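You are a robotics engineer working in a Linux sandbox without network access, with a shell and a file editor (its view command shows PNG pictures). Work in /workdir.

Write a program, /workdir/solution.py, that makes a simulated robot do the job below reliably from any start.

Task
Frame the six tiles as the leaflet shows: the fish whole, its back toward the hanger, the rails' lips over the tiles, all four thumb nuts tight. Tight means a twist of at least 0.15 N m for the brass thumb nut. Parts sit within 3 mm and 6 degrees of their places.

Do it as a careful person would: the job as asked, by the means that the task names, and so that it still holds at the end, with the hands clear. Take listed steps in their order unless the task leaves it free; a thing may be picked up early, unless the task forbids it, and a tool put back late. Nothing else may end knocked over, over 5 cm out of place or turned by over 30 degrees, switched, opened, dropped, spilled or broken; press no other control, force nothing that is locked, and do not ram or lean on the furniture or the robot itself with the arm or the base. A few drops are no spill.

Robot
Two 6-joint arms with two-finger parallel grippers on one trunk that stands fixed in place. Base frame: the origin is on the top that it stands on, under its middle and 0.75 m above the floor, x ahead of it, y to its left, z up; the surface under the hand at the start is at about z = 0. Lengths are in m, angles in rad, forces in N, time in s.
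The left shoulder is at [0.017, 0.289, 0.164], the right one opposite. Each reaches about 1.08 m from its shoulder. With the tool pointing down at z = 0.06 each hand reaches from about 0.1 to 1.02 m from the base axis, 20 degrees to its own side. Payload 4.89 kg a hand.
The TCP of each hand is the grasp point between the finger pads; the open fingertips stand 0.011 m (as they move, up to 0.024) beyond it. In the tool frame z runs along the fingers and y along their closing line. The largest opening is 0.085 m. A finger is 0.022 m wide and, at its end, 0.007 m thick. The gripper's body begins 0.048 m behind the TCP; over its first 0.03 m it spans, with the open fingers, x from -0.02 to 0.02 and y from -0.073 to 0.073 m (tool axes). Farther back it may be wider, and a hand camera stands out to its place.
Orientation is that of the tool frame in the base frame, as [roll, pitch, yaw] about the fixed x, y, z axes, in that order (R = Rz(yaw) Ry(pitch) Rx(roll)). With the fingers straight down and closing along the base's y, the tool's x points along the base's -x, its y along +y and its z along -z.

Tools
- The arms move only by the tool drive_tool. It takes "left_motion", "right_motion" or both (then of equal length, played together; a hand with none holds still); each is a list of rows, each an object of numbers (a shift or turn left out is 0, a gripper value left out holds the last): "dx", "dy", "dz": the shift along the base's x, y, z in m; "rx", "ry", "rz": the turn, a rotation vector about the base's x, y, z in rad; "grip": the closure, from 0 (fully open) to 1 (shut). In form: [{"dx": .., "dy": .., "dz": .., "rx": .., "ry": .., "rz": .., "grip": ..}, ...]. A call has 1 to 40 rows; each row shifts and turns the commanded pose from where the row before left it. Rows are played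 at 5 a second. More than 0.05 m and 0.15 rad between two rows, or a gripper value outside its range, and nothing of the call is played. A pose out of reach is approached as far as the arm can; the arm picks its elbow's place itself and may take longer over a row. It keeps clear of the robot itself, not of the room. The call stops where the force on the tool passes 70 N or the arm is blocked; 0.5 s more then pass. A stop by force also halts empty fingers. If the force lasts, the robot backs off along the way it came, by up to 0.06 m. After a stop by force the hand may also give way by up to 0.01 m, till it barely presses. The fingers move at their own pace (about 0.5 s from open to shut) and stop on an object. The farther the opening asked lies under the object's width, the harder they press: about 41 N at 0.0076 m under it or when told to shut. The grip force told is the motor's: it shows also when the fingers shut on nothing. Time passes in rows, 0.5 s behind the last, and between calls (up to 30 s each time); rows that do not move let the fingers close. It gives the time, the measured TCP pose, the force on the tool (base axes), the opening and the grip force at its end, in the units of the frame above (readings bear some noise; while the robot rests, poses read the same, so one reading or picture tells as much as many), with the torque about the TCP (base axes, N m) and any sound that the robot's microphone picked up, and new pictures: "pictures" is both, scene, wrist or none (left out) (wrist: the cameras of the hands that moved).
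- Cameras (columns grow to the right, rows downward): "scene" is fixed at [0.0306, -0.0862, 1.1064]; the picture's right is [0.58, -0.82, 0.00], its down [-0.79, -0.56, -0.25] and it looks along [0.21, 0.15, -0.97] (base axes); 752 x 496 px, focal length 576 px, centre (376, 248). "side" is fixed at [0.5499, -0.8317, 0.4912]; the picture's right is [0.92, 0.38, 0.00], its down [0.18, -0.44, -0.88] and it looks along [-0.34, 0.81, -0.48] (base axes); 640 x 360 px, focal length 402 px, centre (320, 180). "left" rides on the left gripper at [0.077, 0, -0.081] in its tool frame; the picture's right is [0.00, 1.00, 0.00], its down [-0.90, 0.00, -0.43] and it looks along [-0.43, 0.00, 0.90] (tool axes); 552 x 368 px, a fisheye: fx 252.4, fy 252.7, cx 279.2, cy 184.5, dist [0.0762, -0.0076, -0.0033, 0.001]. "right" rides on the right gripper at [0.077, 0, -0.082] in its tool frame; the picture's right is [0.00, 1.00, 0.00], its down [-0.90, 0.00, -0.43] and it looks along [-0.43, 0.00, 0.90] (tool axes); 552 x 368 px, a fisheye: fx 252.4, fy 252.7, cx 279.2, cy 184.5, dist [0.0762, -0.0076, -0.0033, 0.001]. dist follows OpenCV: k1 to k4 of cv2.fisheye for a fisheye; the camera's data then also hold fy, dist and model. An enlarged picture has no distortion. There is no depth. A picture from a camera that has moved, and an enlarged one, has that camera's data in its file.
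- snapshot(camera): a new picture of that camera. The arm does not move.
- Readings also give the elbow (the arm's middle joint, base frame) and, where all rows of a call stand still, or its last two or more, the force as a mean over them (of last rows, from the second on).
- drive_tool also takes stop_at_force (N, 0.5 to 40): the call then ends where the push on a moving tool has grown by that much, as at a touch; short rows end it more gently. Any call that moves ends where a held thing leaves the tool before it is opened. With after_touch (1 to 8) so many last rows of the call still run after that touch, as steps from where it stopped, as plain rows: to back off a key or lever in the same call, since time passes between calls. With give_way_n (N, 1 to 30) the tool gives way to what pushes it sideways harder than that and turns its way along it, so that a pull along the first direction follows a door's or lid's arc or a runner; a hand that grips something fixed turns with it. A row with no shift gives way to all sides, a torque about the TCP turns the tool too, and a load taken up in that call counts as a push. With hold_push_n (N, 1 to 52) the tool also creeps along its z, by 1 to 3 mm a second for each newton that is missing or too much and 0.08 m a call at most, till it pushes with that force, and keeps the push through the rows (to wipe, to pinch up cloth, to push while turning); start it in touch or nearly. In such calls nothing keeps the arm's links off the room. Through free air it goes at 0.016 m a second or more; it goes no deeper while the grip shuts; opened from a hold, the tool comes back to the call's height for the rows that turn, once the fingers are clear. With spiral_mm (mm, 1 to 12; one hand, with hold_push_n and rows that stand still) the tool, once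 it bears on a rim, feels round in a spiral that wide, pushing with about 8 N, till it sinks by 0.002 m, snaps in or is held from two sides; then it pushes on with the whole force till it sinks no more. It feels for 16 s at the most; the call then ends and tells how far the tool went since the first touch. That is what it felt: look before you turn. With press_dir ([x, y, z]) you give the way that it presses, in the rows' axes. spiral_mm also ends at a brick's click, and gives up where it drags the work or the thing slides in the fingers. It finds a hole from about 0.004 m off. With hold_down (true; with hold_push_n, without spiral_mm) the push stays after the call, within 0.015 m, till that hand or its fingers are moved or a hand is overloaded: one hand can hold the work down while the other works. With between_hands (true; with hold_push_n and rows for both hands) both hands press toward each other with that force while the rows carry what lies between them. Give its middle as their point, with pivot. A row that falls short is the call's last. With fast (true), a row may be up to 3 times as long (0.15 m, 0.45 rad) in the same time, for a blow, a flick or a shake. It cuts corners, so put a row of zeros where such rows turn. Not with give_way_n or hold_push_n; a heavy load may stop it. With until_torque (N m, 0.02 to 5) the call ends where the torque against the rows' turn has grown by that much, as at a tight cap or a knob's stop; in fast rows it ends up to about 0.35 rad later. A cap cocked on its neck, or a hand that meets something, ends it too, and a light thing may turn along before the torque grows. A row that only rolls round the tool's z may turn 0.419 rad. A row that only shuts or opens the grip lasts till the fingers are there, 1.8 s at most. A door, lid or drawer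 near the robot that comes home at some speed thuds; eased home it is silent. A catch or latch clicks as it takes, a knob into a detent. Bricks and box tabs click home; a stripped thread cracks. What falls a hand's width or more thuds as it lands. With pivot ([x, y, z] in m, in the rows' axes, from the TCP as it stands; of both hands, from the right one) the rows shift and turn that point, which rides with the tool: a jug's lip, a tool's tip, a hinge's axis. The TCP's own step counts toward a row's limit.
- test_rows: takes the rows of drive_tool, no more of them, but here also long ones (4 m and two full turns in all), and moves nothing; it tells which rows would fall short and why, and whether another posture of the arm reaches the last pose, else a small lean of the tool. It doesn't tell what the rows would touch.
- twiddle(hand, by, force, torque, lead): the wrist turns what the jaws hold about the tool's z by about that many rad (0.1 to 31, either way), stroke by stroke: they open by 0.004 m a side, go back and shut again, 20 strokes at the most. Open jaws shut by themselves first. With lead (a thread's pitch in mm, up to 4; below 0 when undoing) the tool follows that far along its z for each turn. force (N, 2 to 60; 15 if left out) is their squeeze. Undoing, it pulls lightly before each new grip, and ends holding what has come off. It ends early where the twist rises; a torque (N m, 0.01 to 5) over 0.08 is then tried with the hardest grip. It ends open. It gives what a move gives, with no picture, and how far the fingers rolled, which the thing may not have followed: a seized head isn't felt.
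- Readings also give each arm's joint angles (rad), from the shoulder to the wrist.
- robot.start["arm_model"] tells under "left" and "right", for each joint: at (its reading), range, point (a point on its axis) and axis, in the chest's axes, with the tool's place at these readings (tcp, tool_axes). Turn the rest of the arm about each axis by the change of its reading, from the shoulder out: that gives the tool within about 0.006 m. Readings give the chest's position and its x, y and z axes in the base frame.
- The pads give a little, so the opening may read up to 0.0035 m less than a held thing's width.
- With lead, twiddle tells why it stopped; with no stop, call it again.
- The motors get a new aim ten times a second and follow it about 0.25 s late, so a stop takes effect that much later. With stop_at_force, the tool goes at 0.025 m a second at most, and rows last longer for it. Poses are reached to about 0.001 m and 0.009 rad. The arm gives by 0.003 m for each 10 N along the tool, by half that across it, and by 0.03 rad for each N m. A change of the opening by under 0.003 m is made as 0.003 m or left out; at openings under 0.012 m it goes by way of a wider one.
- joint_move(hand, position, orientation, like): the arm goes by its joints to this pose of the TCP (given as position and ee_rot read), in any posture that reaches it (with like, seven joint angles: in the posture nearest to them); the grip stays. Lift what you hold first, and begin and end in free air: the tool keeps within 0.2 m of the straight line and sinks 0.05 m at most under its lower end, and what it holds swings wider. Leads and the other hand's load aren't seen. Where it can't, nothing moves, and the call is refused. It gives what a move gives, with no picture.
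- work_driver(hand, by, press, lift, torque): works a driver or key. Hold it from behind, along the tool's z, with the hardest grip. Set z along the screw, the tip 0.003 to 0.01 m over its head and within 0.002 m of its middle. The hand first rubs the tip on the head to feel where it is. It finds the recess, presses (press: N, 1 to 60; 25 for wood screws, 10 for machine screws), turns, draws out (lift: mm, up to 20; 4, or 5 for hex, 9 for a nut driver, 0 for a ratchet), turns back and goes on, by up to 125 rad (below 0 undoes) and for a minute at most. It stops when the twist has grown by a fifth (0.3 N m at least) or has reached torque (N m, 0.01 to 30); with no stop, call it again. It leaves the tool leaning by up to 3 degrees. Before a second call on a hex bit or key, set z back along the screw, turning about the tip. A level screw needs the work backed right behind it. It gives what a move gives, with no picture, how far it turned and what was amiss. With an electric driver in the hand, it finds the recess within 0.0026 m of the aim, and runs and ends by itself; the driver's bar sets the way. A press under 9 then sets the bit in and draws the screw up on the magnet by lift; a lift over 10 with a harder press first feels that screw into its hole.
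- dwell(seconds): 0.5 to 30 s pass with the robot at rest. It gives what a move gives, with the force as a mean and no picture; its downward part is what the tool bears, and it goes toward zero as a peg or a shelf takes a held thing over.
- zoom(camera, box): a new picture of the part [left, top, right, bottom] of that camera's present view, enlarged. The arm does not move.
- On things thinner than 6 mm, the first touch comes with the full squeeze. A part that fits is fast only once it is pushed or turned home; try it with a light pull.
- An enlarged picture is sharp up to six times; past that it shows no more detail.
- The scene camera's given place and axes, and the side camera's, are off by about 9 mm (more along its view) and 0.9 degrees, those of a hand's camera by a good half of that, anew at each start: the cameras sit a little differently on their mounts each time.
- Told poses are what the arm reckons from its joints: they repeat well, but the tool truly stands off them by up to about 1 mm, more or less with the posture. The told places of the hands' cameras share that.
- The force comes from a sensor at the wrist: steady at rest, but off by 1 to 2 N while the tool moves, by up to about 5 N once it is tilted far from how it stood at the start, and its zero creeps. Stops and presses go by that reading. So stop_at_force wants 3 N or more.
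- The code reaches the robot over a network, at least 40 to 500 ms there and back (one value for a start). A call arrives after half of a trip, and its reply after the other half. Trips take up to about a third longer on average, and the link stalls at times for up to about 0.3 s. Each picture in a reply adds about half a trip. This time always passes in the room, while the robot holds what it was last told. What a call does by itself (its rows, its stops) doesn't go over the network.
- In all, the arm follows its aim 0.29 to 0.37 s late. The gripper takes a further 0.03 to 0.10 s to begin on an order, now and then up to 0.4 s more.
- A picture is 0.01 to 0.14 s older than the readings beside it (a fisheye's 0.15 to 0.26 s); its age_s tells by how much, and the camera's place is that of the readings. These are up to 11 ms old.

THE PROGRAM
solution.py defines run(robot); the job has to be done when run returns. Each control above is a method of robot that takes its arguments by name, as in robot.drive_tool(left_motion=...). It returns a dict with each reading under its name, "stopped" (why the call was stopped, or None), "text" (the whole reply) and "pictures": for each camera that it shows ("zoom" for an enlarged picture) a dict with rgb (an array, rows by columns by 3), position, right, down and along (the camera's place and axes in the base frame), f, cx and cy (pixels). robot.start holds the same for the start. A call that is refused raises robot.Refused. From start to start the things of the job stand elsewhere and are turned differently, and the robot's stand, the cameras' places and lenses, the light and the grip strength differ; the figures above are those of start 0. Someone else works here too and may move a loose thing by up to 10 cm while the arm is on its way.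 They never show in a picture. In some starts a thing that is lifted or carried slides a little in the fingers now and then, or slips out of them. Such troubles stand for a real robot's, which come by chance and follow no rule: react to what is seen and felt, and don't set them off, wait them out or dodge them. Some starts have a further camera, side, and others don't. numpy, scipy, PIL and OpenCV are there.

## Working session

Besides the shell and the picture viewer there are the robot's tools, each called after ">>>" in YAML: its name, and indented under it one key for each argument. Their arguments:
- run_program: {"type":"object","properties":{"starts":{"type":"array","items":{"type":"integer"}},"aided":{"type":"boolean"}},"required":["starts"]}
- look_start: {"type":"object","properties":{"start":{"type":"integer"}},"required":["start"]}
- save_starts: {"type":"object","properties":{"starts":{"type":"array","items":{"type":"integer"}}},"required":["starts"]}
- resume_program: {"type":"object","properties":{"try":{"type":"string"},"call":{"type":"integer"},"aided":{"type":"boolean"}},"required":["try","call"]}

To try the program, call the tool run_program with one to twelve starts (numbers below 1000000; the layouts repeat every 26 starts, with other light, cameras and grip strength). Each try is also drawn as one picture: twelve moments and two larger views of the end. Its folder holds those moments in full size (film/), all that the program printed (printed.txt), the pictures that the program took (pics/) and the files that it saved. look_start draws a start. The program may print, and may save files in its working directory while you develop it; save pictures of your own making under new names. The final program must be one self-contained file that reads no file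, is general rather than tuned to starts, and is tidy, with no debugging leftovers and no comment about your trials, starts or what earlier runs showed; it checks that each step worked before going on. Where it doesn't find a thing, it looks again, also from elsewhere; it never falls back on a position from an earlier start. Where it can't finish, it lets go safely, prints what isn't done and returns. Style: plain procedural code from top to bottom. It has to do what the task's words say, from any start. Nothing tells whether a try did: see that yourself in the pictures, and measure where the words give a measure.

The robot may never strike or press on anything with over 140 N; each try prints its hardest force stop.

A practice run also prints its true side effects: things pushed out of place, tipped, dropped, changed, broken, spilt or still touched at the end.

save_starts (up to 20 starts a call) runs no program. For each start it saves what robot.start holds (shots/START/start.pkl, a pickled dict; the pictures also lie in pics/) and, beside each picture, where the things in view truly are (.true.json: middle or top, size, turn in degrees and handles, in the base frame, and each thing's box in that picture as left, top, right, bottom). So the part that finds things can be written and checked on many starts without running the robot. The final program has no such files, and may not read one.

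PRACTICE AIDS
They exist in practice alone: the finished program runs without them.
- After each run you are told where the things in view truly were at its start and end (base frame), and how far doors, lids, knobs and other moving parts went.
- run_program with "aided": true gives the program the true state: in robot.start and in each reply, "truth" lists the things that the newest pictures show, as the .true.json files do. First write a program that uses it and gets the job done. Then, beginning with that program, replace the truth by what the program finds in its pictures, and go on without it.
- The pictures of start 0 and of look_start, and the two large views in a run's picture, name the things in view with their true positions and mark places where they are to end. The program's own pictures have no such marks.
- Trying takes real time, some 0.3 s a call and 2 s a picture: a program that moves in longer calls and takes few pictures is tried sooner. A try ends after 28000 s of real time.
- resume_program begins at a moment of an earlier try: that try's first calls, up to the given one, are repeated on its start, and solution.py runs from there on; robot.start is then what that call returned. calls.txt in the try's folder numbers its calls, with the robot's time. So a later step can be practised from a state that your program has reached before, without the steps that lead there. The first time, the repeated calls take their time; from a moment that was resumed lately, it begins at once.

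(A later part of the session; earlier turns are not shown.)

```bash
cd /workdir; cat src/30_fit.py src/35_find.py
```

```text
# ---------------------------------------------------------------- pictures

def camera_pose(picture):
    pose = np.eye(4)
    axes = np.stack([picture["right"], picture["down"], picture["along"]], axis=1)
    pose[:3, :3] = Rotation.from_matrix(axes).as_matrix()
    pose[:3, 3] = picture["position"]
    return pose


def make_view(picture, correction, blockers=()):
    """A picture with its corrected camera pose and the (pose, shape) pairs that may hide things in it."""
    return {"rgb": picture["rgb"], "pose": camera_pose(picture) @ correction, "dist": picture.get("dist"),
            "f": np.array([picture["f"], picture.get("fy", picture["f"])]),
            "centre": np.array([picture["cx"], picture["cy"]]) - PIXEL_CENTRE, "blockers": list(blockers),
            "log": np.log(picture["rgb"].astype(np.float32) + 25.0)}


def pixels(view, points):
    """Where points, given in the camera's frame, show in the picture."""
    flat, depth = points[..., :2], points[..., 2]
    if view["dist"] is None:
        return view["centre"] + view["f"] * flat / np.maximum(depth, 1e-3)[..., None]
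    radius = np.maximum(np.linalg.norm(flat, axis=-1), 1e-9)
    angle = np.minimum(np.arctan2(radius, depth), 1.5)
    bent = angle * np.polyval([*view["dist"][::-1], 1.0], angle ** 2)
    return view["centre"] + view["f"] * flat * (bent / radius)[..., None]


def project(view, points):
    return pixels(view, moved(inv(view["pose"]), points))


def in_picture(view, uv, border=3):
    height, width = view["rgb"].shape[:2]
    inside = ((uv >= border) & (uv < [width - 1 - border, height - 1 - border])).all(axis=-1)
    if view["dist"] is not None:
        inside &= np.linalg.norm((uv - view["centre"]) / view["f"], axis=-1) < FISHEYE_RIM
    return inside


def sample(image, uv):
    uv = np.asarray(uv, np.float32)
    return cv2.remap(image, uv[..., 0], uv[..., 1], cv2.INTER_LINEAR, borderMode=cv2.BORDER_REPLICATE)


def hidden(points, eye, solids):
    """Which points the solids hide from the eye; all in the base frame."""
    result = np.zeros(len(points), bool)
    for pose, shape in solids:
        start = moved(inv(pose), points)
        ray = moved(inv(pose), eye) - start
        ray[np.abs(ray) < 1e-9] = 1e-9
        length = np.linalg.norm(ray, axis=1)
        for low, high in shape["boxes"]:
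            a, b = (low - start) / ray, (high - start) / ray
            enter, leave = np.minimum(a, b).max(axis=1), np.maximum(a, b).min(axis=1)
            result |= (np.minimum(leave, 1) - np.maximum(enter, 0)) * length > 0.3 * MM
        for x, y, radius, bottom, top in shape["posts"]:
            offset = start[:, :2] - (x, y)
            square = (ray[:, :2] ** 2).sum(axis=1)
            middle = -(offset * ray[:, :2]).sum(axis=1) / square
            half = np.sqrt(np.maximum(middle ** 2 - ((offset ** 2).sum(axis=1) - (0.97 * radius) ** 2) / square, 0))
            a, b = (bottom - start[:, 2]) / ray[:, 2], (top - start[:, 2]) / ray[:, 2]
            enter = np.maximum(np.maximum(middle - half, np.minimum(a, b)), 0)
            leave = np.minimum(np.minimum(middle + half, np.maximum(a, b)), 1)
            result |= (leave - enter) * length > 0.3 * MM
    return result


def seen(view, points, solids=()):
    return (in_picture(view, project(view, points))
            & ~hidden(points, view["pose"][:3, 3], view["blockers"] + list(solids)))


# ---------------------------------------------------------------- fitting a shape's edges to pictures

def edge_samples(view, shape, pose):
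    """Points on the shape's visible edges, the edges' directions and which of them are thin ribs."""
    eye = moved(inv(pose), view["pose"][:3, 3])
    lines = [(a, b, 3 * MM, False) for a, b in shape["lines"]] + [(a, b, 3 * MM, True) for a, b in shape["ribs"]]
    for x, y, radius, bottom, top in shape["posts"]:
        away = np.hypot(eye[0] - x, eye[1] - y)
        for side in (-1, 1) if away > 0.02 else ():
            angle = np.arctan2(eye[1] - y, eye[0] - x) + side * np.arccos(radius / away)
            foot = [x + radius * np.cos(angle), y + radius * np.sin(angle)]
            lines.append((np.array([*foot, bottom]), np.array([*foot, top]), 1.2 * MM, False))
    points, directions, ribs = [], [], []
    for a, b, spacing, rib in lines:
        length = np.linalg.norm(b - a)
        count = max(2, int(length / spacing))
        points.append(a + np.outer((np.arange(count) + 0.5) / count, b - a))
        directions.append(np.tile((b - a) / length, (count, 1)))
        ribs.append(np.full(count, rib))
    for x, y, z, radius, count in shape["rings"]:
        angle = np.arange(count) * 2 * np.pi / count
        points.append(np.stack([x + radius * np.cos(angle), y + radius * np.sin(angle), z + 0 * angle], axis=1))
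        directions.append(np.stack([-np.sin(angle), np.cos(angle), 0 * angle], axis=1))
        ribs.append(np.zeros(count, bool))
    points, directions, ribs = np.vstack(points), np.vstack(directions), np.concatenate(ribs)
    keep = seen(view, moved(pose, points), [(pose, shape)])
    return points[keep], directions[keep], ribs[keep]


def edge_profiles(view, to_camera, points, directions, ribs, reach):
    """The edge strength along each sample's normal, up to reach (m) to either side."""
    in_camera = moved(to_camera, points)
    uv = pixels(view, in_camera)
    along = pixels(view, moved(to_camera, points + 0.1 * MM * directions)) - uv
    along /= np.maximum(np.linalg.norm(along, axis=1, keepdims=True), 1e-9)
    normal = along[:, ::-1] * [-1, 1]
    scale = view["f"][0] / np.linalg.norm(in_camera, axis=1) * MM
    unit = max(1.0, 0.15 * np.median(scale))
    half = int(np.ceil(2 * reach / MM * np.median(scale) / unit)) + 10
    offsets = np.arange(-half, half + 1) * unit / 2
    spots = uv[:, None] + offsets[None, :, None] * normal[:, None]
    colours = np.mean([sample(view["log"], spots + t * unit * along[:, None]) for t in (-2, -1, 0, 1, 2)], axis=0)
    strength = np.linalg.norm(gaussian_filter1d(colours, 1.6, axis=1, order=1), axis=2) * 2
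    if ribs.any():
        width = max(2.0, 1.8 * np.median(scale) / unit)
        grey = colours[ribs, :, 2] - colours[ribs, :, 0]
        strength[ribs] = np.maximum(-gaussian_filter1d(grey, width, axis=1, order=2), 0) * width ** 2
    return {"uv": uv, "normal": normal, "scale": scale, "offsets": offsets, "strength": strength, "unit": unit}


def nearest_edges(profiles, reach):
    """For each sample the offset (pixels) of the best edge near it, and that edge's strength."""
    strength, offsets = profiles["strength"], profiles["offsets"]
    before, middle, after = strength[:, :-2], strength[:, 1:-1], strength[:, 2:]
    spread = np.maximum(reach / MM * profiles["scale"], 1.2)[:, None]
    peaks = np.where((middle >= before) & (middle > after), middle, 0)
    best = (np.sqrt(peaks) * np.exp(-(offsets[1:-1] / spread) ** 2)).argmax(axis=1)
    row = np.arange(len(best))
    bend = np.minimum(before[row, best] - 2 * middle[row, best] + after[row, best], -1e-9)
    shift = np.clip(0.5 * (before[row, best] - after[row, best]) / bend, -0.5, 0.5)
    return offsets[best + 1] + shift * (offsets[1] - offsets[0]), peaks[row, best]


def fit_edges(views, shape, place, spreads, reaches=REACHES):
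    """Finds the numbers x for which place(x, view), the shape's pose, lays its edges on those in the views.

    Spreads tell how far each number is expected to lie from zero. Gives x and the share of edges that were met:
    of those along the shape or those across it, whichever is less, and the stricter the smaller the last reach is.
    """
    spreads = np.asarray(spreads, float)
    x = np.zeros(len(spreads))
    share = 0.0
    for reach in reaches:
        slopes, misses, trusts, tolerances, ways = [], [], [], [], []
        for view in views:
            points, directions, ribs = edge_samples(view, shape, place(x, view))
            if len(points) < 8:
                continue
            from_base = inv(view["pose"])
            profiles = edge_profiles(view, from_base @ place(x, view), points, directions, ribs, 2 * reach * MM)
            offset, strength = nearest_edges(profiles, reach * MM)
            shifted = [pixels(view, moved(from_base @ place(x + step, view), points)) for step in 1e-5 * np.eye(len(x))]
            slope = ((np.array(shifted) - profiles["uv"]) * profiles["normal"]).sum(axis=2).T / 1e-5
            slopes.append(slope / profiles["scale"][:, None])
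            misses.append(offset / profiles["scale"])
            trusts.append(np.clip((strength - 0.012) / 0.03, 0, 1))
            tolerances.append(np.maximum(0.75 * reach, 0.8 / profiles["scale"]))
            ways.append(directions[:, :2] ** 2 + directions[:, 2:] ** 2)
        if not slopes:
            return x, 0.0
        slope, miss, trust, tolerance, way = (np.concatenate(a) for a in (slopes, misses, trusts, tolerances, ways))
        step = np.zeros(len(x))
        for _ in range(6):
            weight = trust / (1 + ((miss - slope @ step) / (0.4 * max(reach, 0.5))) ** 2) ** 2 / EDGE_NOISE ** 2
            normal = slope.T @ (slope * weight[:, None]) + np.diag(spreads ** -2)
            step = np.linalg.solve(normal, slope.T @ (weight * miss) - x / spreads ** 2)
        x = x + step
        met = (np.abs(miss - slope @ step) < tolerance) * np.minimum(2 * trust, 1)
        share = float(((met @ way + 8 * met.mean()) / (way.sum(axis=0) + 8)).min())
    return x, share


def search_edges(views, shape, pose, reach, turn):
    """The pose, up to reach (m) and turn (rad) from the given one, at which the shape's edges meet most contrast."""
    size = max(np.abs(np.array(shape["outline"])).max(), 0.01)
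    grid = reach / 7
    shifts = np.linspace(-reach, reach, 15)
    turns = np.linspace(-turn, turn, 2 * min(int(np.ceil(turn * size / grid)), 6) + 1)
    steps = np.stack(np.meshgrid(shifts, shifts, turns), axis=-1).reshape(-1, 3)
    score = np.zeros(len(steps))
    for view in views:
        points, directions, ribs = edge_samples(view, shape, pose)
        if len(points) < 8:
            continue
        to_camera = inv(view["pose"]) @ pose
        profiles = edge_profiles(view, to_camera, points, directions, ribs, 1.5 * reach + turn * size)
        spacing = profiles["unit"] / 2
        blur = max(0.4 * grid / MM * np.median(profiles["scale"]) / spacing, 0.5)
        strength = gaussian_filter1d(np.minimum(profiles["strength"], 0.1), blur, axis=1)
        shifted = [pixels(view, moved(to_camera @ pose_at(a, b, 0, c), points)) for a, b, c in 1e-5 * np.eye(3)]
        slope = ((np.array(shifted) - profiles["uv"]) * profiles["normal"]).sum(axis=2) / 1e-5
        index = np.rint((steps @ slope - profiles["offsets"][0]) / spacing).astype(int)
        score += strength[np.arange(len(points)), np.clip(index, 0, strength.shape[1] - 1)].sum(axis=1)
    x, y, yaw = steps[np.argmax(score - 1e-3 * np.linalg.norm(steps, axis=1))]
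    return pose @ pose_at(x, y, 0, yaw)


def fit_pose(views, shape, pose, spreads, reach=0.0, turn=0.0, reaches=REACHES):
    """Refines a pose in all six ways, after a search along the shape's own plane if reach is given."""
    if reach:
        pose = search_edges(views, shape, pose, reach, turn)
    x, share = fit_edges(views, shape, lambda x, view: pose @ small_move(x), spreads, reaches)
    return pose @ small_move(x), share

# ---------------------------------------------------------------- finding things in a picture

def lattice(low, high, step):
    """The middles of the cells that cover a rectangle, as rows along x."""
    xs, ys = (np.arange(a + step / 2, b, step) for a, b in zip(low, high))
    return np.stack(np.meshgrid(xs, ys), axis=-1)


def colours_at(view, pose, flat, z):
    """The log colours at these points of a pose's plane, and which of the points the view shows."""
    points = moved(pose, np.concatenate([flat, np.full((*flat.shape[:-1], 1), z)], axis=-1))
    shown = seen(view, points.reshape(-1, 3)).reshape(flat.shape[:-1])
    return sample(view["log"], project(view, points)), shown


def from_above(view, area, z):
    """What the view shows of an area, redrawn from straight above: the cells' places, their colours, which are shown."""
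    coarse = lattice(*area, 0.01)
    eye = view["pose"][:3, 3]
    steep = np.linalg.norm(coarse - eye[:2], axis=-1) < eye[2] * np.tan(STEEPEST_SLANT)
    coarse = coarse[colours_at(view, np.eye(4), coarse, z)[1] & steep]
    if len(coarse) < 4:
        return None
    flat = lattice(coarse.min(axis=0) - 0.01, coarse.max(axis=0) + 0.01, GRAIN)
    points = np.dstack([flat, np.full(flat.shape[:2], z)])
    quarters = [(x * GRAIN / 4, y * GRAIN / 4, 0) for x, y in product((-1, 1), repeat=2)]
    colours = np.mean([sample(view["log"], project(view, points + quarter)) for quarter in quarters], axis=0)
    return flat, colours, colours_at(view, np.eye(4), flat, z)[1]


def best_matches(flat, field, stencils, count, spacing):
    """The scores and poses at which the stencils, one for each turn, match the field best; none closer than spacing."""
    size = max(len(stencil) for stencil in stencils.values()) // 2
    room = [fft.next_fast_len(max(n + size, 2 * size + 1)) for n in field.shape]
    spectrum = fft.fft2(field.astype(np.complex64), room)
    scores = [np.roll(fft.ifft2(spectrum * fft.fft2(stencil.astype(np.complex64), room).conj()).real, size, axis=(0, 1))
              [:len(flat), :flat.shape[1]] for stencil in stencils.values()]
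    best, turns = np.max(scores, axis=0), np.array(list(stencils))[np.argmax(scores, axis=0)]
    matches = []
    for _ in range(count):
        peak = np.unravel_index(best.argmax(), best.shape)
        matches.append((float(best[peak]), pose_at(*flat[peak], 0, turns[peak])))
        best[np.linalg.norm(flat - flat[peak], axis=-1) < spacing] = -1
    return matches


def edge_field(colours, shown):
    """Each cell's edge direction as a complex number of twice its angle, near 1 in size where the edge is clear."""
    smooth = cv2.GaussianBlur(colours, (0, 0), 0.7)
    field = ((np.gradient(smooth, axis=1) + 1j * np.gradient(smooth, axis=0)) ** 2).sum(axis=2)
    return field * cv2.erode(shown.astype(np.uint8), np.ones((3, 3))) / (np.abs(field) + 0.03 ** 2)


@cache
def outline_stencils(kind):
    """The edge field that a kind's outline makes, for each of its turns."""
    low, high = SHAPES[kind]["outline"][:, :2] @ [1, 1j]
    half = (high - low) / 2
    if kind == "nut":
        normals = np.exp(2j * np.pi * np.arange(48) / 48)
        points, turns = half.real * normals, [0.0]
    else:
        corners = [half, -half.conjugate(), -half, half.conjugate()]
        sides = [np.linspace(corners[i - 1], corners[i], int(abs(corners[i] - corners[i - 1]) / MM)) for i in range(4)]
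        points = np.concatenate(sides)
        normals = np.concatenate([np.full(len(side), 1j ** i) for i, side in enumerate(sides)])
        turns = np.arange(0, np.pi / (2 if kind == "tile" else 1), 1.5 * GRAIN / abs(half))
    size = int(abs(half) / GRAIN) + 1
    stencils = {turn: np.zeros((2 * size + 1, 2 * size + 1), complex) for turn in turns}
    for turn, stencil in stencils.items():
        cells = np.rint(points * np.exp(1j * turn) / GRAIN) + size * (1 + 1j)
        np.add.at(stencil, (cells.imag.astype(int), cells.real.astype(int)), (normals * np.exp(1j * turn)) ** 2 / len(points))
    return stencils


def pattern_of(face):
    """A face without its grain and without the slow shading that glare leaves on it."""
    return cv2.GaussianBlur(face, (0, 0), 1.5) - cv2.GaussianBlur(face, (0, 0), 7)


@cache
def tile_faces():
    """Each tile's face at one cell a millimetre, cut from the leaflet's picture."""
    def dots(points):
        return np.rint((np.array(points) + [72, 48]) * 8).astype(np.int32)

    picture = np.zeros((96 * 8, 144 * 8, 3), np.uint8)
    corners = {colour: (column * 48 + 48, row * 24 + 24) for colour, (column, row) in TILE_PLACES.items()}
    for colour, (x, y) in corners.items():
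        picture[8 * y:8 * (y + 48), 8 * x:8 * (x + 48)] = PAINTS[colour]
    for outline in FISH_FINS + [FISH_BACK + [(x, -y) for x, y in FISH_BACK[::-1]]]:
        cv2.fillPoly(picture, [dots(outline)], PAINTS["white"])
        cv2.polylines(picture, [dots(outline)], True, PAINTS["line"], 7)
    for middle, radius, paint in [(spot, 24, "spot") for spot in FISH_SPOTS] + [(FISH_EYE, 31, "line")]:
        cv2.circle(picture, dots(middle).tolist(), radius, PAINTS[paint], -1)
    picture = np.log(cv2.resize(picture, (144, 96), interpolation=cv2.INTER_AREA).astype(np.float32) + 25)
    return {colour: pattern_of(picture[y + 2:y + 46, x + 2:x + 46]) for colour, (x, y) in corners.items()}


def correlation(a, b):
    a, b = a - a.mean(axis=0), b - b.mean(axis=0)
    return float((a * b).sum() / np.sqrt((a * a).sum() * (b * b).sum() + 1e-9))


def fit_flat(view, kind, pose, reach=3 * MM):
    """Refines the pose of a thing that lies flat."""
    turn = 0.0 if kind == "nut" else reach / np.abs(SHAPES[kind]["outline"]).max()
    return fit_pose([view], SHAPES[kind], pose, [reach, reach, 0.7 * MM, 0.004, 0.004, max(turn, 1e-4)], reach, turn)


def stands_out(view, kind, pose, weights, strip):
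    """How well a mix of the colours follows a part's silhouette in a strip of its plane."""
    eye, z = view["pose"][:3, 3], SHAPES[kind]["outline"][1, 2] - 2 * MM
    flat = lattice(*np.sort(strip, axis=0), MM)
    colours, shown = colours_at(view, pose, flat, z)
    points = moved(pose, np.c_[flat[shown], np.full(shown.sum(), z)])
    covered = hidden(points + 0.2 * (points - eye), eye, [(pose, SHAPES[kind])])
    return correlation(colours[shown] @ weights, 1.0 * covered) if shown.mean() > 0.5 else 0.0


def read_tile(view, pose):
    face, shown = colours_at(view, pose, lattice([-22 * MM] * 2, [22 * MM] * 2, MM), 10 * MM)
    if shown.mean() < 0.6:
        return 0.0, None, pose
    face = pattern_of(face)
    match, colour, turn = max((correlation(face[shown], np.rot90(known, -turn)[shown]), colour, turn)
                              for colour, known in tile_faces().items() for turn in range(4))
    return match, colour, pose @ pose_at(yaw=turn * np.pi / 2)


def read_rail(view, kind, pose):
    ways = [pose @ pose_at(yaw=turn) @ pose_at(0, -GRIPS[kind][0]) for turn in (0, np.pi)]
    pose, share = max((fit_flat(view, kind, way, 7 * MM) for way in ways), key=lambda fit: fit[1])
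    end = SHAPES[kind]["outline"][1, 0]
    ends = [[(side * (end - 0.028), -0.019), (side * (end + 0.012), 0.023)] for side in (-1, 1)]
    return share * min(stands_out(view, kind, pose, [-1, -1, -1], strip) for strip in ends), None, pose


def read_nut(view, pose):
    circle = np.exp(2j * np.pi * np.arange(16) / 16) * [[1.2 * MM], [7 * MM]]
    hole, face = colours_at(view, pose, np.stack([circle.real, circle.imag], axis=-1), 14 * MM)[0].mean(axis=(1, 2))
    return stands_out(view, "nut", pose, [0, 1, -1], [[-0.022] * 2, [0.022] * 2]) * (face - hole > 0.1), None, pose


def read_part(view, kind, pose):
    """Judges what lies at a matched outline: how like that kind it is, its colour, and its pose the right way round."""
    if "rail" in kind:
        return read_rail(view, kind, pose)
    pose = fit_flat(view, kind, pose)[0]
    return read_tile(view, pose) if kind == "tile" else read_nut(view, pose)


def has_hanger(view, pose):
    """Whether there is brass where the hanger of a board at this pose would be, and none to either side of it."""
    patches = [colours_at(view, pose, lattice((x - 0.007, 0.078), (x + 0.007, 0.09), MM), 0.01) for x in (0, -0.035, 0.035)]
    brass = [np.median(colours @ [0, 1, -1]) for colours, _ in patches]
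    return patches[0][1].mean() > 0.5 and brass[0] - np.median(brass[1:]) > 0.15 and brass[0] > max(brass[1:]) + 0.05


def same_way_round(pose):
    """A board's pose, turned by half a turn if that brings it nearer to the one last known."""
    return pose @ pose_at(yaw=np.pi * (abs(yaw_of(inv(cell["board"]) @ pose)) > np.pi / 2))


def find_board(view, area, certainty):
    """The board's pose, by its outline and its brass hanger, or None."""
    plan = from_above(view, area, BOARD_TOP)
    if plan is None:
        return None
    score, pose = best_matches(plan[0], edge_field(*plan[1:]), outline_stencils("board"), 1, 0)[0]
    if score < certainty:
        return None
    hung = [way for way in (pose, pose @ pose_at(yaw=np.pi)) if has_hanger(view, way)]
    if len(hung) == 1:
        return hung[0]
    return None if cell["board"] is None else same_way_round(pose)


def find_leaflet(view):
    """The pose of the leaflet's foot, where a pale sheet rises from the wood, or None."""
    plan = from_above(view, BENCH + [(0.3, 0), (0.05, 0)], 0.0)
    if plan is None:
        return None
    flat, colours, shown = plan
    paleness = np.clip(colours @ [-1, 0, 1] - np.median((colours @ [-1, 0, 1])[shown]), 0, 0.25) * shown / 0.25
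    cells, stencils = lattice([-0.261] * 2, [0.261] * 2, GRAIN), {}
    for turn in np.radians(np.arange(-114, -65, 2)):
        x, y = np.moveaxis(cells @ pose_at(yaw=turn)[:2, :2], -1, 0)
        sheet = (abs(x) < LEAFLET[0] / 2) & (y > 0) & (y < 0.03)
        around = (abs(x) < LEAFLET[0] / 2 + 0.04) & (abs(y) < 0.03) & ~sheet
        stencils[turn] = sheet / sheet.sum() - around / around.sum()
    score, pose = best_matches(flat, paleness, stencils, 1, 0)[0]
    return pose if score > 0.3 else None
```

```bash
cd /workdir; cat src/40_motion.py src/50_plan.py
```

```text
# ---------------------------------------------------------------- moving
# A hand's frame has z up the fingers, y along the closing line and the camera on its -x side.
# A spot is (x, y, z, yaw, lean, roll): the TCP, and the hand's turns about its z (as the wrist is wound), y and x.

def call(name, **arguments):
    reply = getattr(cell["robot"], name)(**arguments)
    cell["moving"] = name == "drive_tool"
    if "left_position" in reply:
        cell["reading"] = reply
    return reply


def hand_pose(hand):
    pose = np.eye(4)
    pose[:3, :3] = Rotation.from_euler("xyz", cell["reading"][hand + "_ee_rot"]).as_matrix() @ TOOL_TO_HAND
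    pose[:3, 3] = cell["reading"][hand + "_position"]
    return pose


def spot_at(x=0.0, y=0.0, z=0.0, yaw=0.0, lean=0.0, roll=0.0):
    return np.array([x, y, z, yaw, lean, roll], float)


def pose_of(spot):
    return pose_at(*spot[:4]) @ small_move([0, 0, 0, 0, spot[4], 0]) @ small_move([0, 0, 0, spot[5], 0, 0])


def spot_for(pose, near_yaw):
    return spot_at(*pose[:3, 3], near_yaw + wrapped(yaw_of(pose) - near_yaw), -np.arcsin(pose[2, 0]), np.arctan2(*pose[2, 1:3]))


def spot_of(hand):
    joints = cell["reading"][hand + "_joint angles"]
    return spot_for(hand_pose(hand), INWARD[hand] * (joints[0] - joints[6]))


def at_height(spot, z):
    """The spot drawn back or pushed on along the fingers to this height."""
    along = pose_of(spot)[:3, 2]
    return spot + spot_at(*along * (z - spot[2]) / along[2])


def gap_of(hand):
    return cell["reading"][hand + "_finger_gap"]


def closure(gap):
    return float(np.clip(1 - gap / FULL_GAP, 0, 1))


def on_grid(step):
    """The arm's aim moves in whole steps, so a move made of whole steps ends nearest to where it should."""
    return np.round(np.asarray(step) / AIM_STEP) * AIM_STEP


def turn_between(start, end):
    return Rotation.from_matrix(end[:3, :3] @ start[:3, :3].T).as_rotvec()


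def row_of(shift, turn):
    return dict(zip(("dx", "dy", "dz", "rx", "ry", "rz"), map(float, [*shift, *turn])))


def rows_along(start, spots, pace=0.045, turn_pace=0.14):
    rows, here = [], np.array(start, float)
    for spot in spots:
        step = on_grid(spot - here)
        count = int(np.ceil(max(np.linalg.norm(step[:3]) / pace, np.hypot(abs(step[3]) + abs(step[5]), step[4]) / turn_pace)))
        for _ in range(count):
            rows.append(row_of(step[:3] / count, turn_between(pose_of(here), pose_of(here + step / count))))
            here += step / count
    return rows


def play(hand, rows, **options):
    """Plays any number of rows. Gives the reason if they were stopped."""
    for first in range(0, len(rows), 40):
        reply = call("drive_tool", **{hand + "_motion": rows[first:first + 40]}, **options)
        if reply["stopped"]:
            return reply["stopped"]
    return None


def move(hand, *spots, gap=None, pace=0.045, **options):
    rows = rows_along(spot_of(hand), spots, pace) or [{}]
    if gap is not None:
        rows[0]["grip"] = closure(gap)
    return play(hand, rows, **options)


def set_gap(hand, gap):
    play(hand, [{"grip": closure(gap)}])


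def settle(hand, spot):
    """Brings the hand as near to the spot as its steps allow."""
    for _ in range(3):
        miss = np.r_[spot[:3] - spot_of(hand)[:3], turn_between(hand_pose(hand), pose_of(spot))]
        if (np.abs(miss / AIM_STEP) < [0.6, 0.6, 0.8, 0.8, 0.8, 0.6]).all():
            return
        miss = on_grid(miss)
        count = int(np.ceil(max(np.linalg.norm(miss[:3]) / 0.015, np.linalg.norm(miss[3:]) / 0.1)))
        if play(hand, [row_of(miss[:3] / count, miss[3:] / count)] * count):
            return


# ---------------------------------------------------------------- looking

def framing(camera, points):
    """The box around these points in the camera's present picture."""
    lens = dict(cell["lens"][camera])
    if camera in HANDS:
        lens["pose"] = hand_pose(camera) @ cell["mount"][camera]
    lens["pose"] = lens["pose"] @ cell["correction"][camera]
    uv = project(lens, points)
    size = np.array(lens["rgb"].shape[1::-1])
    low = np.clip(uv.min(axis=0) - 4, 0, size - 30)
    high = np.clip(uv.max(axis=0) + 4, low + 30, size)
    return [int(n) for n in (*low, *high)]


def view_from(camera, picture, load):
    if camera not in HANDS:
        return make_view(picture, cell["correction"][camera])
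    hand = camera_pose(picture) @ inv(cell["mount"][camera])
    blockers = [(hand, gripper_shape(gap_of(camera)))] + ([(hand @ load[1], load[0])] if load else [])
    view = make_view(picture, cell["correction"][camera], blockers)
    view["hand"] = hand
    return view


def look(camera, points=None, load=None):
    """A new view, once the arms are at rest: enlarged on these points, or else the whole picture."""
    if cell["moving"]:
        call("dwell", seconds=0.5)
    if points is None:
        return view_from(camera, call("snapshot", camera=camera)["pictures"][camera], load)
    return view_from(camera, call("zoom", camera=camera, box=framing(camera, points))["pictures"]["zoom"], load)


def begin(robot):
    cell.clear()
    cell.update(robot=robot, reading=robot.start, lens={}, mount={}, correction={}, hands=[], parts=[], board=None,
                leaflet=None, moving=False, failures=[], steps=leaflet_steps())
    cell["last seen"] = None
    for camera, picture in robot.start["pictures"].items():
        cell["lens"][camera] = make_view(picture, np.eye(4))
        cell["correction"][camera] = np.eye(4)
    for hand in HANDS:
        cell["mount"][hand] = inv(hand_pose(hand)) @ cell["lens"][hand]["pose"]

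# ---------------------------------------------------------------- keeping clear
# Arms, pole and loads are stood in for by balls: rows of (x, y, z, radius). A load is a shape and its pose in the hand.

def other(hand):
    return HANDS[1 - HANDS.index(hand)]


def chain(a, b, radius, count):
    """Balls along the line from a to b, which may hold many lines."""
    centres = a[..., None, :] + np.linspace(0, 1, count)[:, None] * (b - a)[..., None, :]
    return np.concatenate([centres, np.full((*centres.shape[:-1], 1), radius)], axis=-1)


def up_the_hand(yaw, lean, roll):
    level = np.exp(1j * yaw) * (np.sin(lean) * np.cos(roll) - 1j * np.sin(roll))
    return np.stack([level.real, level.imag, np.cos(lean) * np.cos(roll)], axis=-1)


def polar_of(hand, spots):
    """Spots as (the arm's heading, the wrist's distance from the arm's base, its height, its winding, lean, roll)."""
    yaw, lean, roll = np.moveaxis(spots[..., 3:], -1, 0)
    wrist = spots[..., :3] + HAND_LENGTH * up_the_hand(yaw, lean, roll)
    offset = wrist[..., :2] - ARM_BASE[hand]
    distance = np.maximum(np.linalg.norm(offset, axis=-1), WRIST_ASIDE + MM)
    heading = wrapped(np.arctan2(offset[..., 1], offset[..., 0]) - INWARD[hand] * np.arcsin(WRIST_ASIDE / distance))
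    return np.stack([heading, distance, wrist[..., 2], yaw - heading, lean, roll], axis=-1)


def spots_from_polar(hand, polar):
    heading, distance, z, winding, lean, roll = np.moveaxis(np.asarray(polar, float), -1, 0)
    bearing = heading + INWARD[hand] * np.arcsin(WRIST_ASIDE / distance)
    x, y = ARM_BASE[hand]
    wrist = np.stack([x + distance * np.cos(bearing), y + distance * np.sin(bearing), z], axis=-1)
    tcp = wrist - HAND_LENGTH * up_the_hand(winding + heading, lean, roll)
    return np.concatenate([tcp, np.stack([winding + heading, lean, roll], axis=-1)], axis=-1)


def arm_balls(hand, spots):
    """For each spot the balls of the arm's trunk end (base to elbow) and wrist end, and whether all are in reach."""
    heading, distance, z, winding, lean, roll = polar_of(hand, spots).T
    ahead = np.stack([np.cos(heading), np.sin(heading), 0 * z], axis=1)
    aside = INWARD[hand] * np.stack([-np.sin(heading), np.cos(heading), 0 * z], axis=1)
    up = np.array([0, 0, 1.0])
    tip = np.arctan2(*up_the_hand(winding, lean, roll).T[::2])
    link = np.cos(tip)[:, None] * ahead - np.sin(tip)[:, None] * up
    out, rise = np.sqrt(distance ** 2 - WRIST_ASIDE ** 2) - 0.1 * np.cos(tip), z + 0.1 * np.sin(tip) - 0.164
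    span = np.hypot(out, rise)
    slope = np.arctan2(out, rise) - np.arccos(np.clip((0.425 ** 2 + span ** 2 - 0.392 ** 2) / (0.85 * span), -1, 1))
    hub = np.array([*ARM_BASE[hand], 0.164]) + 0 * ahead
    elbow = hub + 0.425 * (np.sin(slope)[:, None] * ahead + np.cos(slope)[:, None] * up)
    wrist = hub + out[:, None] * ahead + rise[:, None] * up
    trunk_end = [chain(hub - 0.15 * up, hub - 0.13 * up, 0.074, 2), chain(hub - 0.09 * up, hub + 0.015 * up, 0.062, 4),
                 chain(hub + 0.05 * aside, hub + 0.165 * aside, 0.065, 4),
                 chain(hub + 0.138 * aside, elbow + 0.138 * aside, 0.055, 11),
                 chain(elbow + 0.01 * aside, elbow + 0.15 * aside, 0.06, 4)]
    wrist_end = [chain(elbow + 0.007 * aside, wrist + 0.007 * aside, 0.043, 12),
                 chain(wrist - 0.015 * aside, wrist + WRIST_ASIDE * aside, 0.043, 5),
                 chain(wrist + WRIST_ASIDE * aside - 0.025 * link, wrist + WRIST_ASIDE * aside + 0.1 * link, 0.043, 5)]
    reached = (abs(heading) < 2.9) & (abs(winding) < WRIST_RANGE) & (span > 0.16) & (span < 0.795) & (distance > 0.22)
    return np.concatenate(trunk_end, axis=1), np.concatenate(wrist_end, axis=1), bool(reached.all())


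def hand_balls(spots, gap, load=None):
    """For each spot the balls of the gripper, its camera and the load."""
    half, tip = gap / MM / 2, -fingertip_drop(gap) / MM
    balls = [(0, 0, z, 42) for z in (90, 120, 150, 180, 210, 240, 270)]
    balls += [(-80, 0, 97, 22), (-84, 0, 117, 22), (-55, 0, 120, 14), (49, 0, 85, 19), (49, 0, 115, 19)]
    for side in (-1, 1):
        balls += [(x, side * (half + 3.5), tip + 3.5, 3.5) for x in (-8, 0, 8)]
        balls += [(x, side * (half + 5), tip + 12, 5.5) for x in (-6, 6)]
        balls += [(x, side * (half + 8), tip + 23, 8.5) for x in (-4, 4)]
        balls += [(0, side * (half + 9), tip + 36, 14), (0, side * (half * 0.8 + 22), 32, 18),
                  (0, side * (half * 0.3 + 42), 60, 21)]
    balls = np.array(balls, float) * MM
    if load is not None:
        (left, front, _), (right, back, top) = load[0]["outline"]
        radius, middle = 1.2 * top / 2 + 2 * MM, top / 2
        lines = [chain(np.array([left + middle, y, middle]), np.array([right - middle, y, middle]), radius,
                       1 + int((right - left) / 0.022)) for y in (front + middle, back - middle)]
        balls = np.vstack([balls] + [np.c_[moved(load[1], line[:, :3]), line[:, 3]] for line in lines])
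    centres = spots[:, None, :3] + balls[:, :3] @ Rotation.from_euler("ZYX", spots[:, 3:]).inv().as_matrix()
    return np.concatenate([centres, np.broadcast_to(balls[:, 3:], (*centres.shape[:2], 1))], axis=-1)


@cache
def whole_arm(hand, *spot):
    spots = np.array([spot])
    return np.concatenate([*arm_balls(hand, spots)[:2], hand_balls(spots, FULL_GAP)], axis=1)[0]


def between(balls, others):
    """The least gap between two sets of balls."""
    balls = balls.reshape(-1, 4)
    return float((cdist(balls[:, :3], others[:, :3]) - balls[:, 3:] - others[:, 3]).min())


def from_other_arm(hand, balls, idle):
    """The gap to the other arm at its idle spot, or else parked where it leaves most room; ample gaps count alike."""
    gap = -1.0
    for spot in parking_spots(other(hand)) if idle is None else [idle]:
        gap = max(gap, between(balls, whole_arm(other(hand), *spot)) - ARMS_APART)
        if gap > AMPLE:
            return AMPLE
    return gap


def from_things(balls, things):
    """The least gap between balls and things, given as (pose, shape) pairs."""
    balls = balls.reshape(-1, 4)
    return min([1.0] + [float((from_box(moved(inv(pose), balls[:, :3]), box) - balls[:, 3]).min())
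                        for pose, shape in things for box in shape["bulk"]])


def from_leaflet(balls):
    """The least gap to the leaflet's stand, a wedge under the sloping sheet, and to the wall behind it."""
    if cell["leaflet"] is None:
        return 1.0
    balls = balls.reshape(-1, 4)
    x, y, z = moved(inv(cell["leaflet"]), balls[:, :3]).T
    width, depth, height = LEAFLET
    beyond = np.stack([np.abs(x) - width / 2, (z * depth - y * height) / np.hypot(depth, height)])
    beyond[1] = np.maximum(beyond[1], z - height)
    wedge = np.linalg.norm(np.maximum(beyond, 0), axis=0) + np.minimum(beyond.max(axis=0), 0)
    wall = cell["leaflet"][0, 3] + WALL_BEHIND_LEAFLET - balls[:, 0]
    return float((np.minimum(wedge, wall) - balls[:, 3]).min())


def from_outskirts(balls):
    """The least gap to the space over the bench's far corners and ends, where other people's things stand."""
    return float(min((from_box(balls[..., :3], box) - balls[..., 3]).min() for box in OUTSKIRTS))


def clearance(hand, spots, gap, load=None, idle=None, travelling=False):
    """How far the arm keeps from the room, itself and the other arm; below 0 if it can't."""
    spots = np.atleast_2d(spots)
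    trunk_end, wrist_end, reached = arm_balls(hand, spots)
    if not reached:
        return -1.0
    gripper = hand_balls(spots, gap, load)
    arm = np.concatenate([trunk_end, wrist_end, gripper], axis=1)
    own = np.linalg.norm(gripper[:, :, None, :3] - trunk_end[:, None, :, :3], axis=-1)
    return float(min((own - gripper[:, :, None, 3] - trunk_end[:, None, :, 3]).min(), between(arm, POLE),
                     from_leaflet(arm), from_outskirts(gripper) + 0.015 if travelling else 1.0,
                     from_other_arm(hand, arm, idle)))


def aloft(spot, gap, load=None):
    """The spot drawn back to the lowest height at which the hand may travel there."""
    for z in TRAVEL_HEIGHTS:
        raised = at_height(spot, max(z, spot[2]))
        if from_outskirts(hand_balls(raised[None], gap, load)) > 0:
            break
    return raised


def leg(hand, start, end, swung):
    """Closely spaced spots from start to end, in a straight line or swung round the arm's base."""
    a, b = (polar_of(hand, start), polar_of(hand, end)) if swung else (start, end)
    length = np.linalg.norm((b - a)[:3] * ([max(a[1], b[1]), 1, 1] if swung else 1))
    count = int(np.ceil(max(length / 0.04, np.abs(end - start)[3:].sum() / 0.125, 1)))
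    line = a + np.linspace(0, 1, count + 1)[1:, None] * (b - a)
    return spots_from_polar(hand, line) if swung else line


def find_path(hand, start, goal, gap, load=None, idle=None):
    """Spots that lead from start to goal with room to spare, or None. A cramped start is left the roomiest way."""
    def room(spots):
        return clearance(hand, spots, gap, load, idle, travelling=True)

    if room(goal) < 0:
        return None
    generator = np.random.default_rng(0)
    routes = [[goal]] + [[via, goal] for via in parking_spots(hand)[:3] if load is None]
    routes += [[np.array([*goal[:2], start[2], *goal[3:]]), goal], [np.array([*start[:2], goal[2], *start[3:]]), goal]]
    for _ in range(120):
        vias = []
        for share in np.sort(generator.uniform(-0.2, 1.2, generator.integers(1, 3))):
            via = start + np.clip(share + [0, 0, 0, *generator.normal(0, 0.5, 3)], 0, 1) * (goal - start)
            via[:2] += generator.normal(0, 0.1, 2)
            via[2] = generator.choice([via[2], via[2] + 0.04, max(start[2], goal[2]), via[2] + 0.12 * (load is None)])
            vias.append(via)
        routes.append(vias + [goal])
    routes.sort(key=lambda route: np.linalg.norm(np.diff([start, *route], axis=0) * SPOT_SCALE * [1, 1, 2, 1, 1, 1], axis=1).sum())
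    least = min(room(start), room(goal))
    for need in (min(0.02, least - 0.002), min(0.006, least - 0.003)):
        for route, swung in product(routes, (False, True)):
            path = np.vstack([leg(hand, a, b, swung) for a, b in zip([start, *route], route)])
            if path[:, 2].min() < min(start[2], goal[2]) - 0.003:
                continue
            if room(path[::-4]) >= need and room(path) >= need and room(path[min(2, len(path) - 1):]) >= 0:
                return path
    return None


def path_to(hand, goal, gap, load, idle):
    """A clear path from where the hand is, which first lifts it to the travel height, or None."""
    widest = max(gap, gap_of(hand))
    lifted = aloft(spot_of(hand), widest, load)
    path = find_path(hand, lifted, goal, widest, load, idle)
    return None if path is None else [lifted, *path]


def follow(hand, path, gap=None):
    """Takes the hand along a path, and tells whether it got to the end."""
    if path is None or move(hand, *path, gap=gap):
        return False
    if 0.003 < np.abs((spot_of(hand) - path[-1]) * SPOT_SCALE).max() < 0.04:
        move(hand, path[-1])
    return bool(np.abs((spot_of(hand) - path[-1]) * SPOT_SCALE).max() < 0.004)


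@cache
def parking_spots(hand):
    """Spots where an idle arm may wait, turned outward by these angles, the handiest first."""
    return [spots_from_polar(hand, [-INWARD[hand] * np.radians(angle), distance, PARKING_HEIGHT + HAND_LENGTH, 0, 0, 0])
            for angle, distance in ((65, 0.36), (100, 0.36), (30, 0.33), (130, 0.33), (160, 0.3), (-30, 0.3))]


def park(hand, spot):
    if np.allclose(spot_of(hand), spot, atol=0.01):
        return True
    return follow(hand, path_to(hand, spot, 0, None, spot_of(other(hand))))


def idle_places(hand, spots, gap, load=None):
    """Where the other arm may wait while this one is at these spots: its present spot first, if that will do."""
    places = [spot_of(other(hand))] + parking_spots(other(hand))
    rooms = [clearance(hand, spots, gap, load, place) for place in places]
    return [places[number] for number in np.argsort(-np.round(rooms, 3), kind="stable") if rooms[number] > 0.001]


def travel(hand, goal, gap, load=None, later=()):
    """Takes the hand to the goal, and tells whether it got there. An empty hand takes on the gap on its way.

    The other arm is first moved to where it leaves room, for the spots that come later as well if it can.
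    """
    places = idle_places(hand, np.array([goal, *later]), gap, load) or idle_places(hand, goal[None], gap, load)
    for place in places[:3]:
        path = path_to(hand, goal, gap, load, place)
        if path is None:
            continue
        if park(other(hand), place):
            return follow(hand, path, None if load else gap)
        if load is None and park(hand, parking_spots(hand)[0]) and park(other(hand), place):
            return follow(hand, path_to(hand, goal, gap, None, place), gap)
    return False


def windings(hand, pose):
    """The spots for this pose of the hand, one for each way the wrist can be wound."""
    spots = [spot_for(pose, yaw_of(pose) + turns * 2 * np.pi) for turns in (-1, 0, 1)]
    return [spot for spot in spots if abs(polar_of(hand, spot)[3]) < WRIST_RANGE]
```

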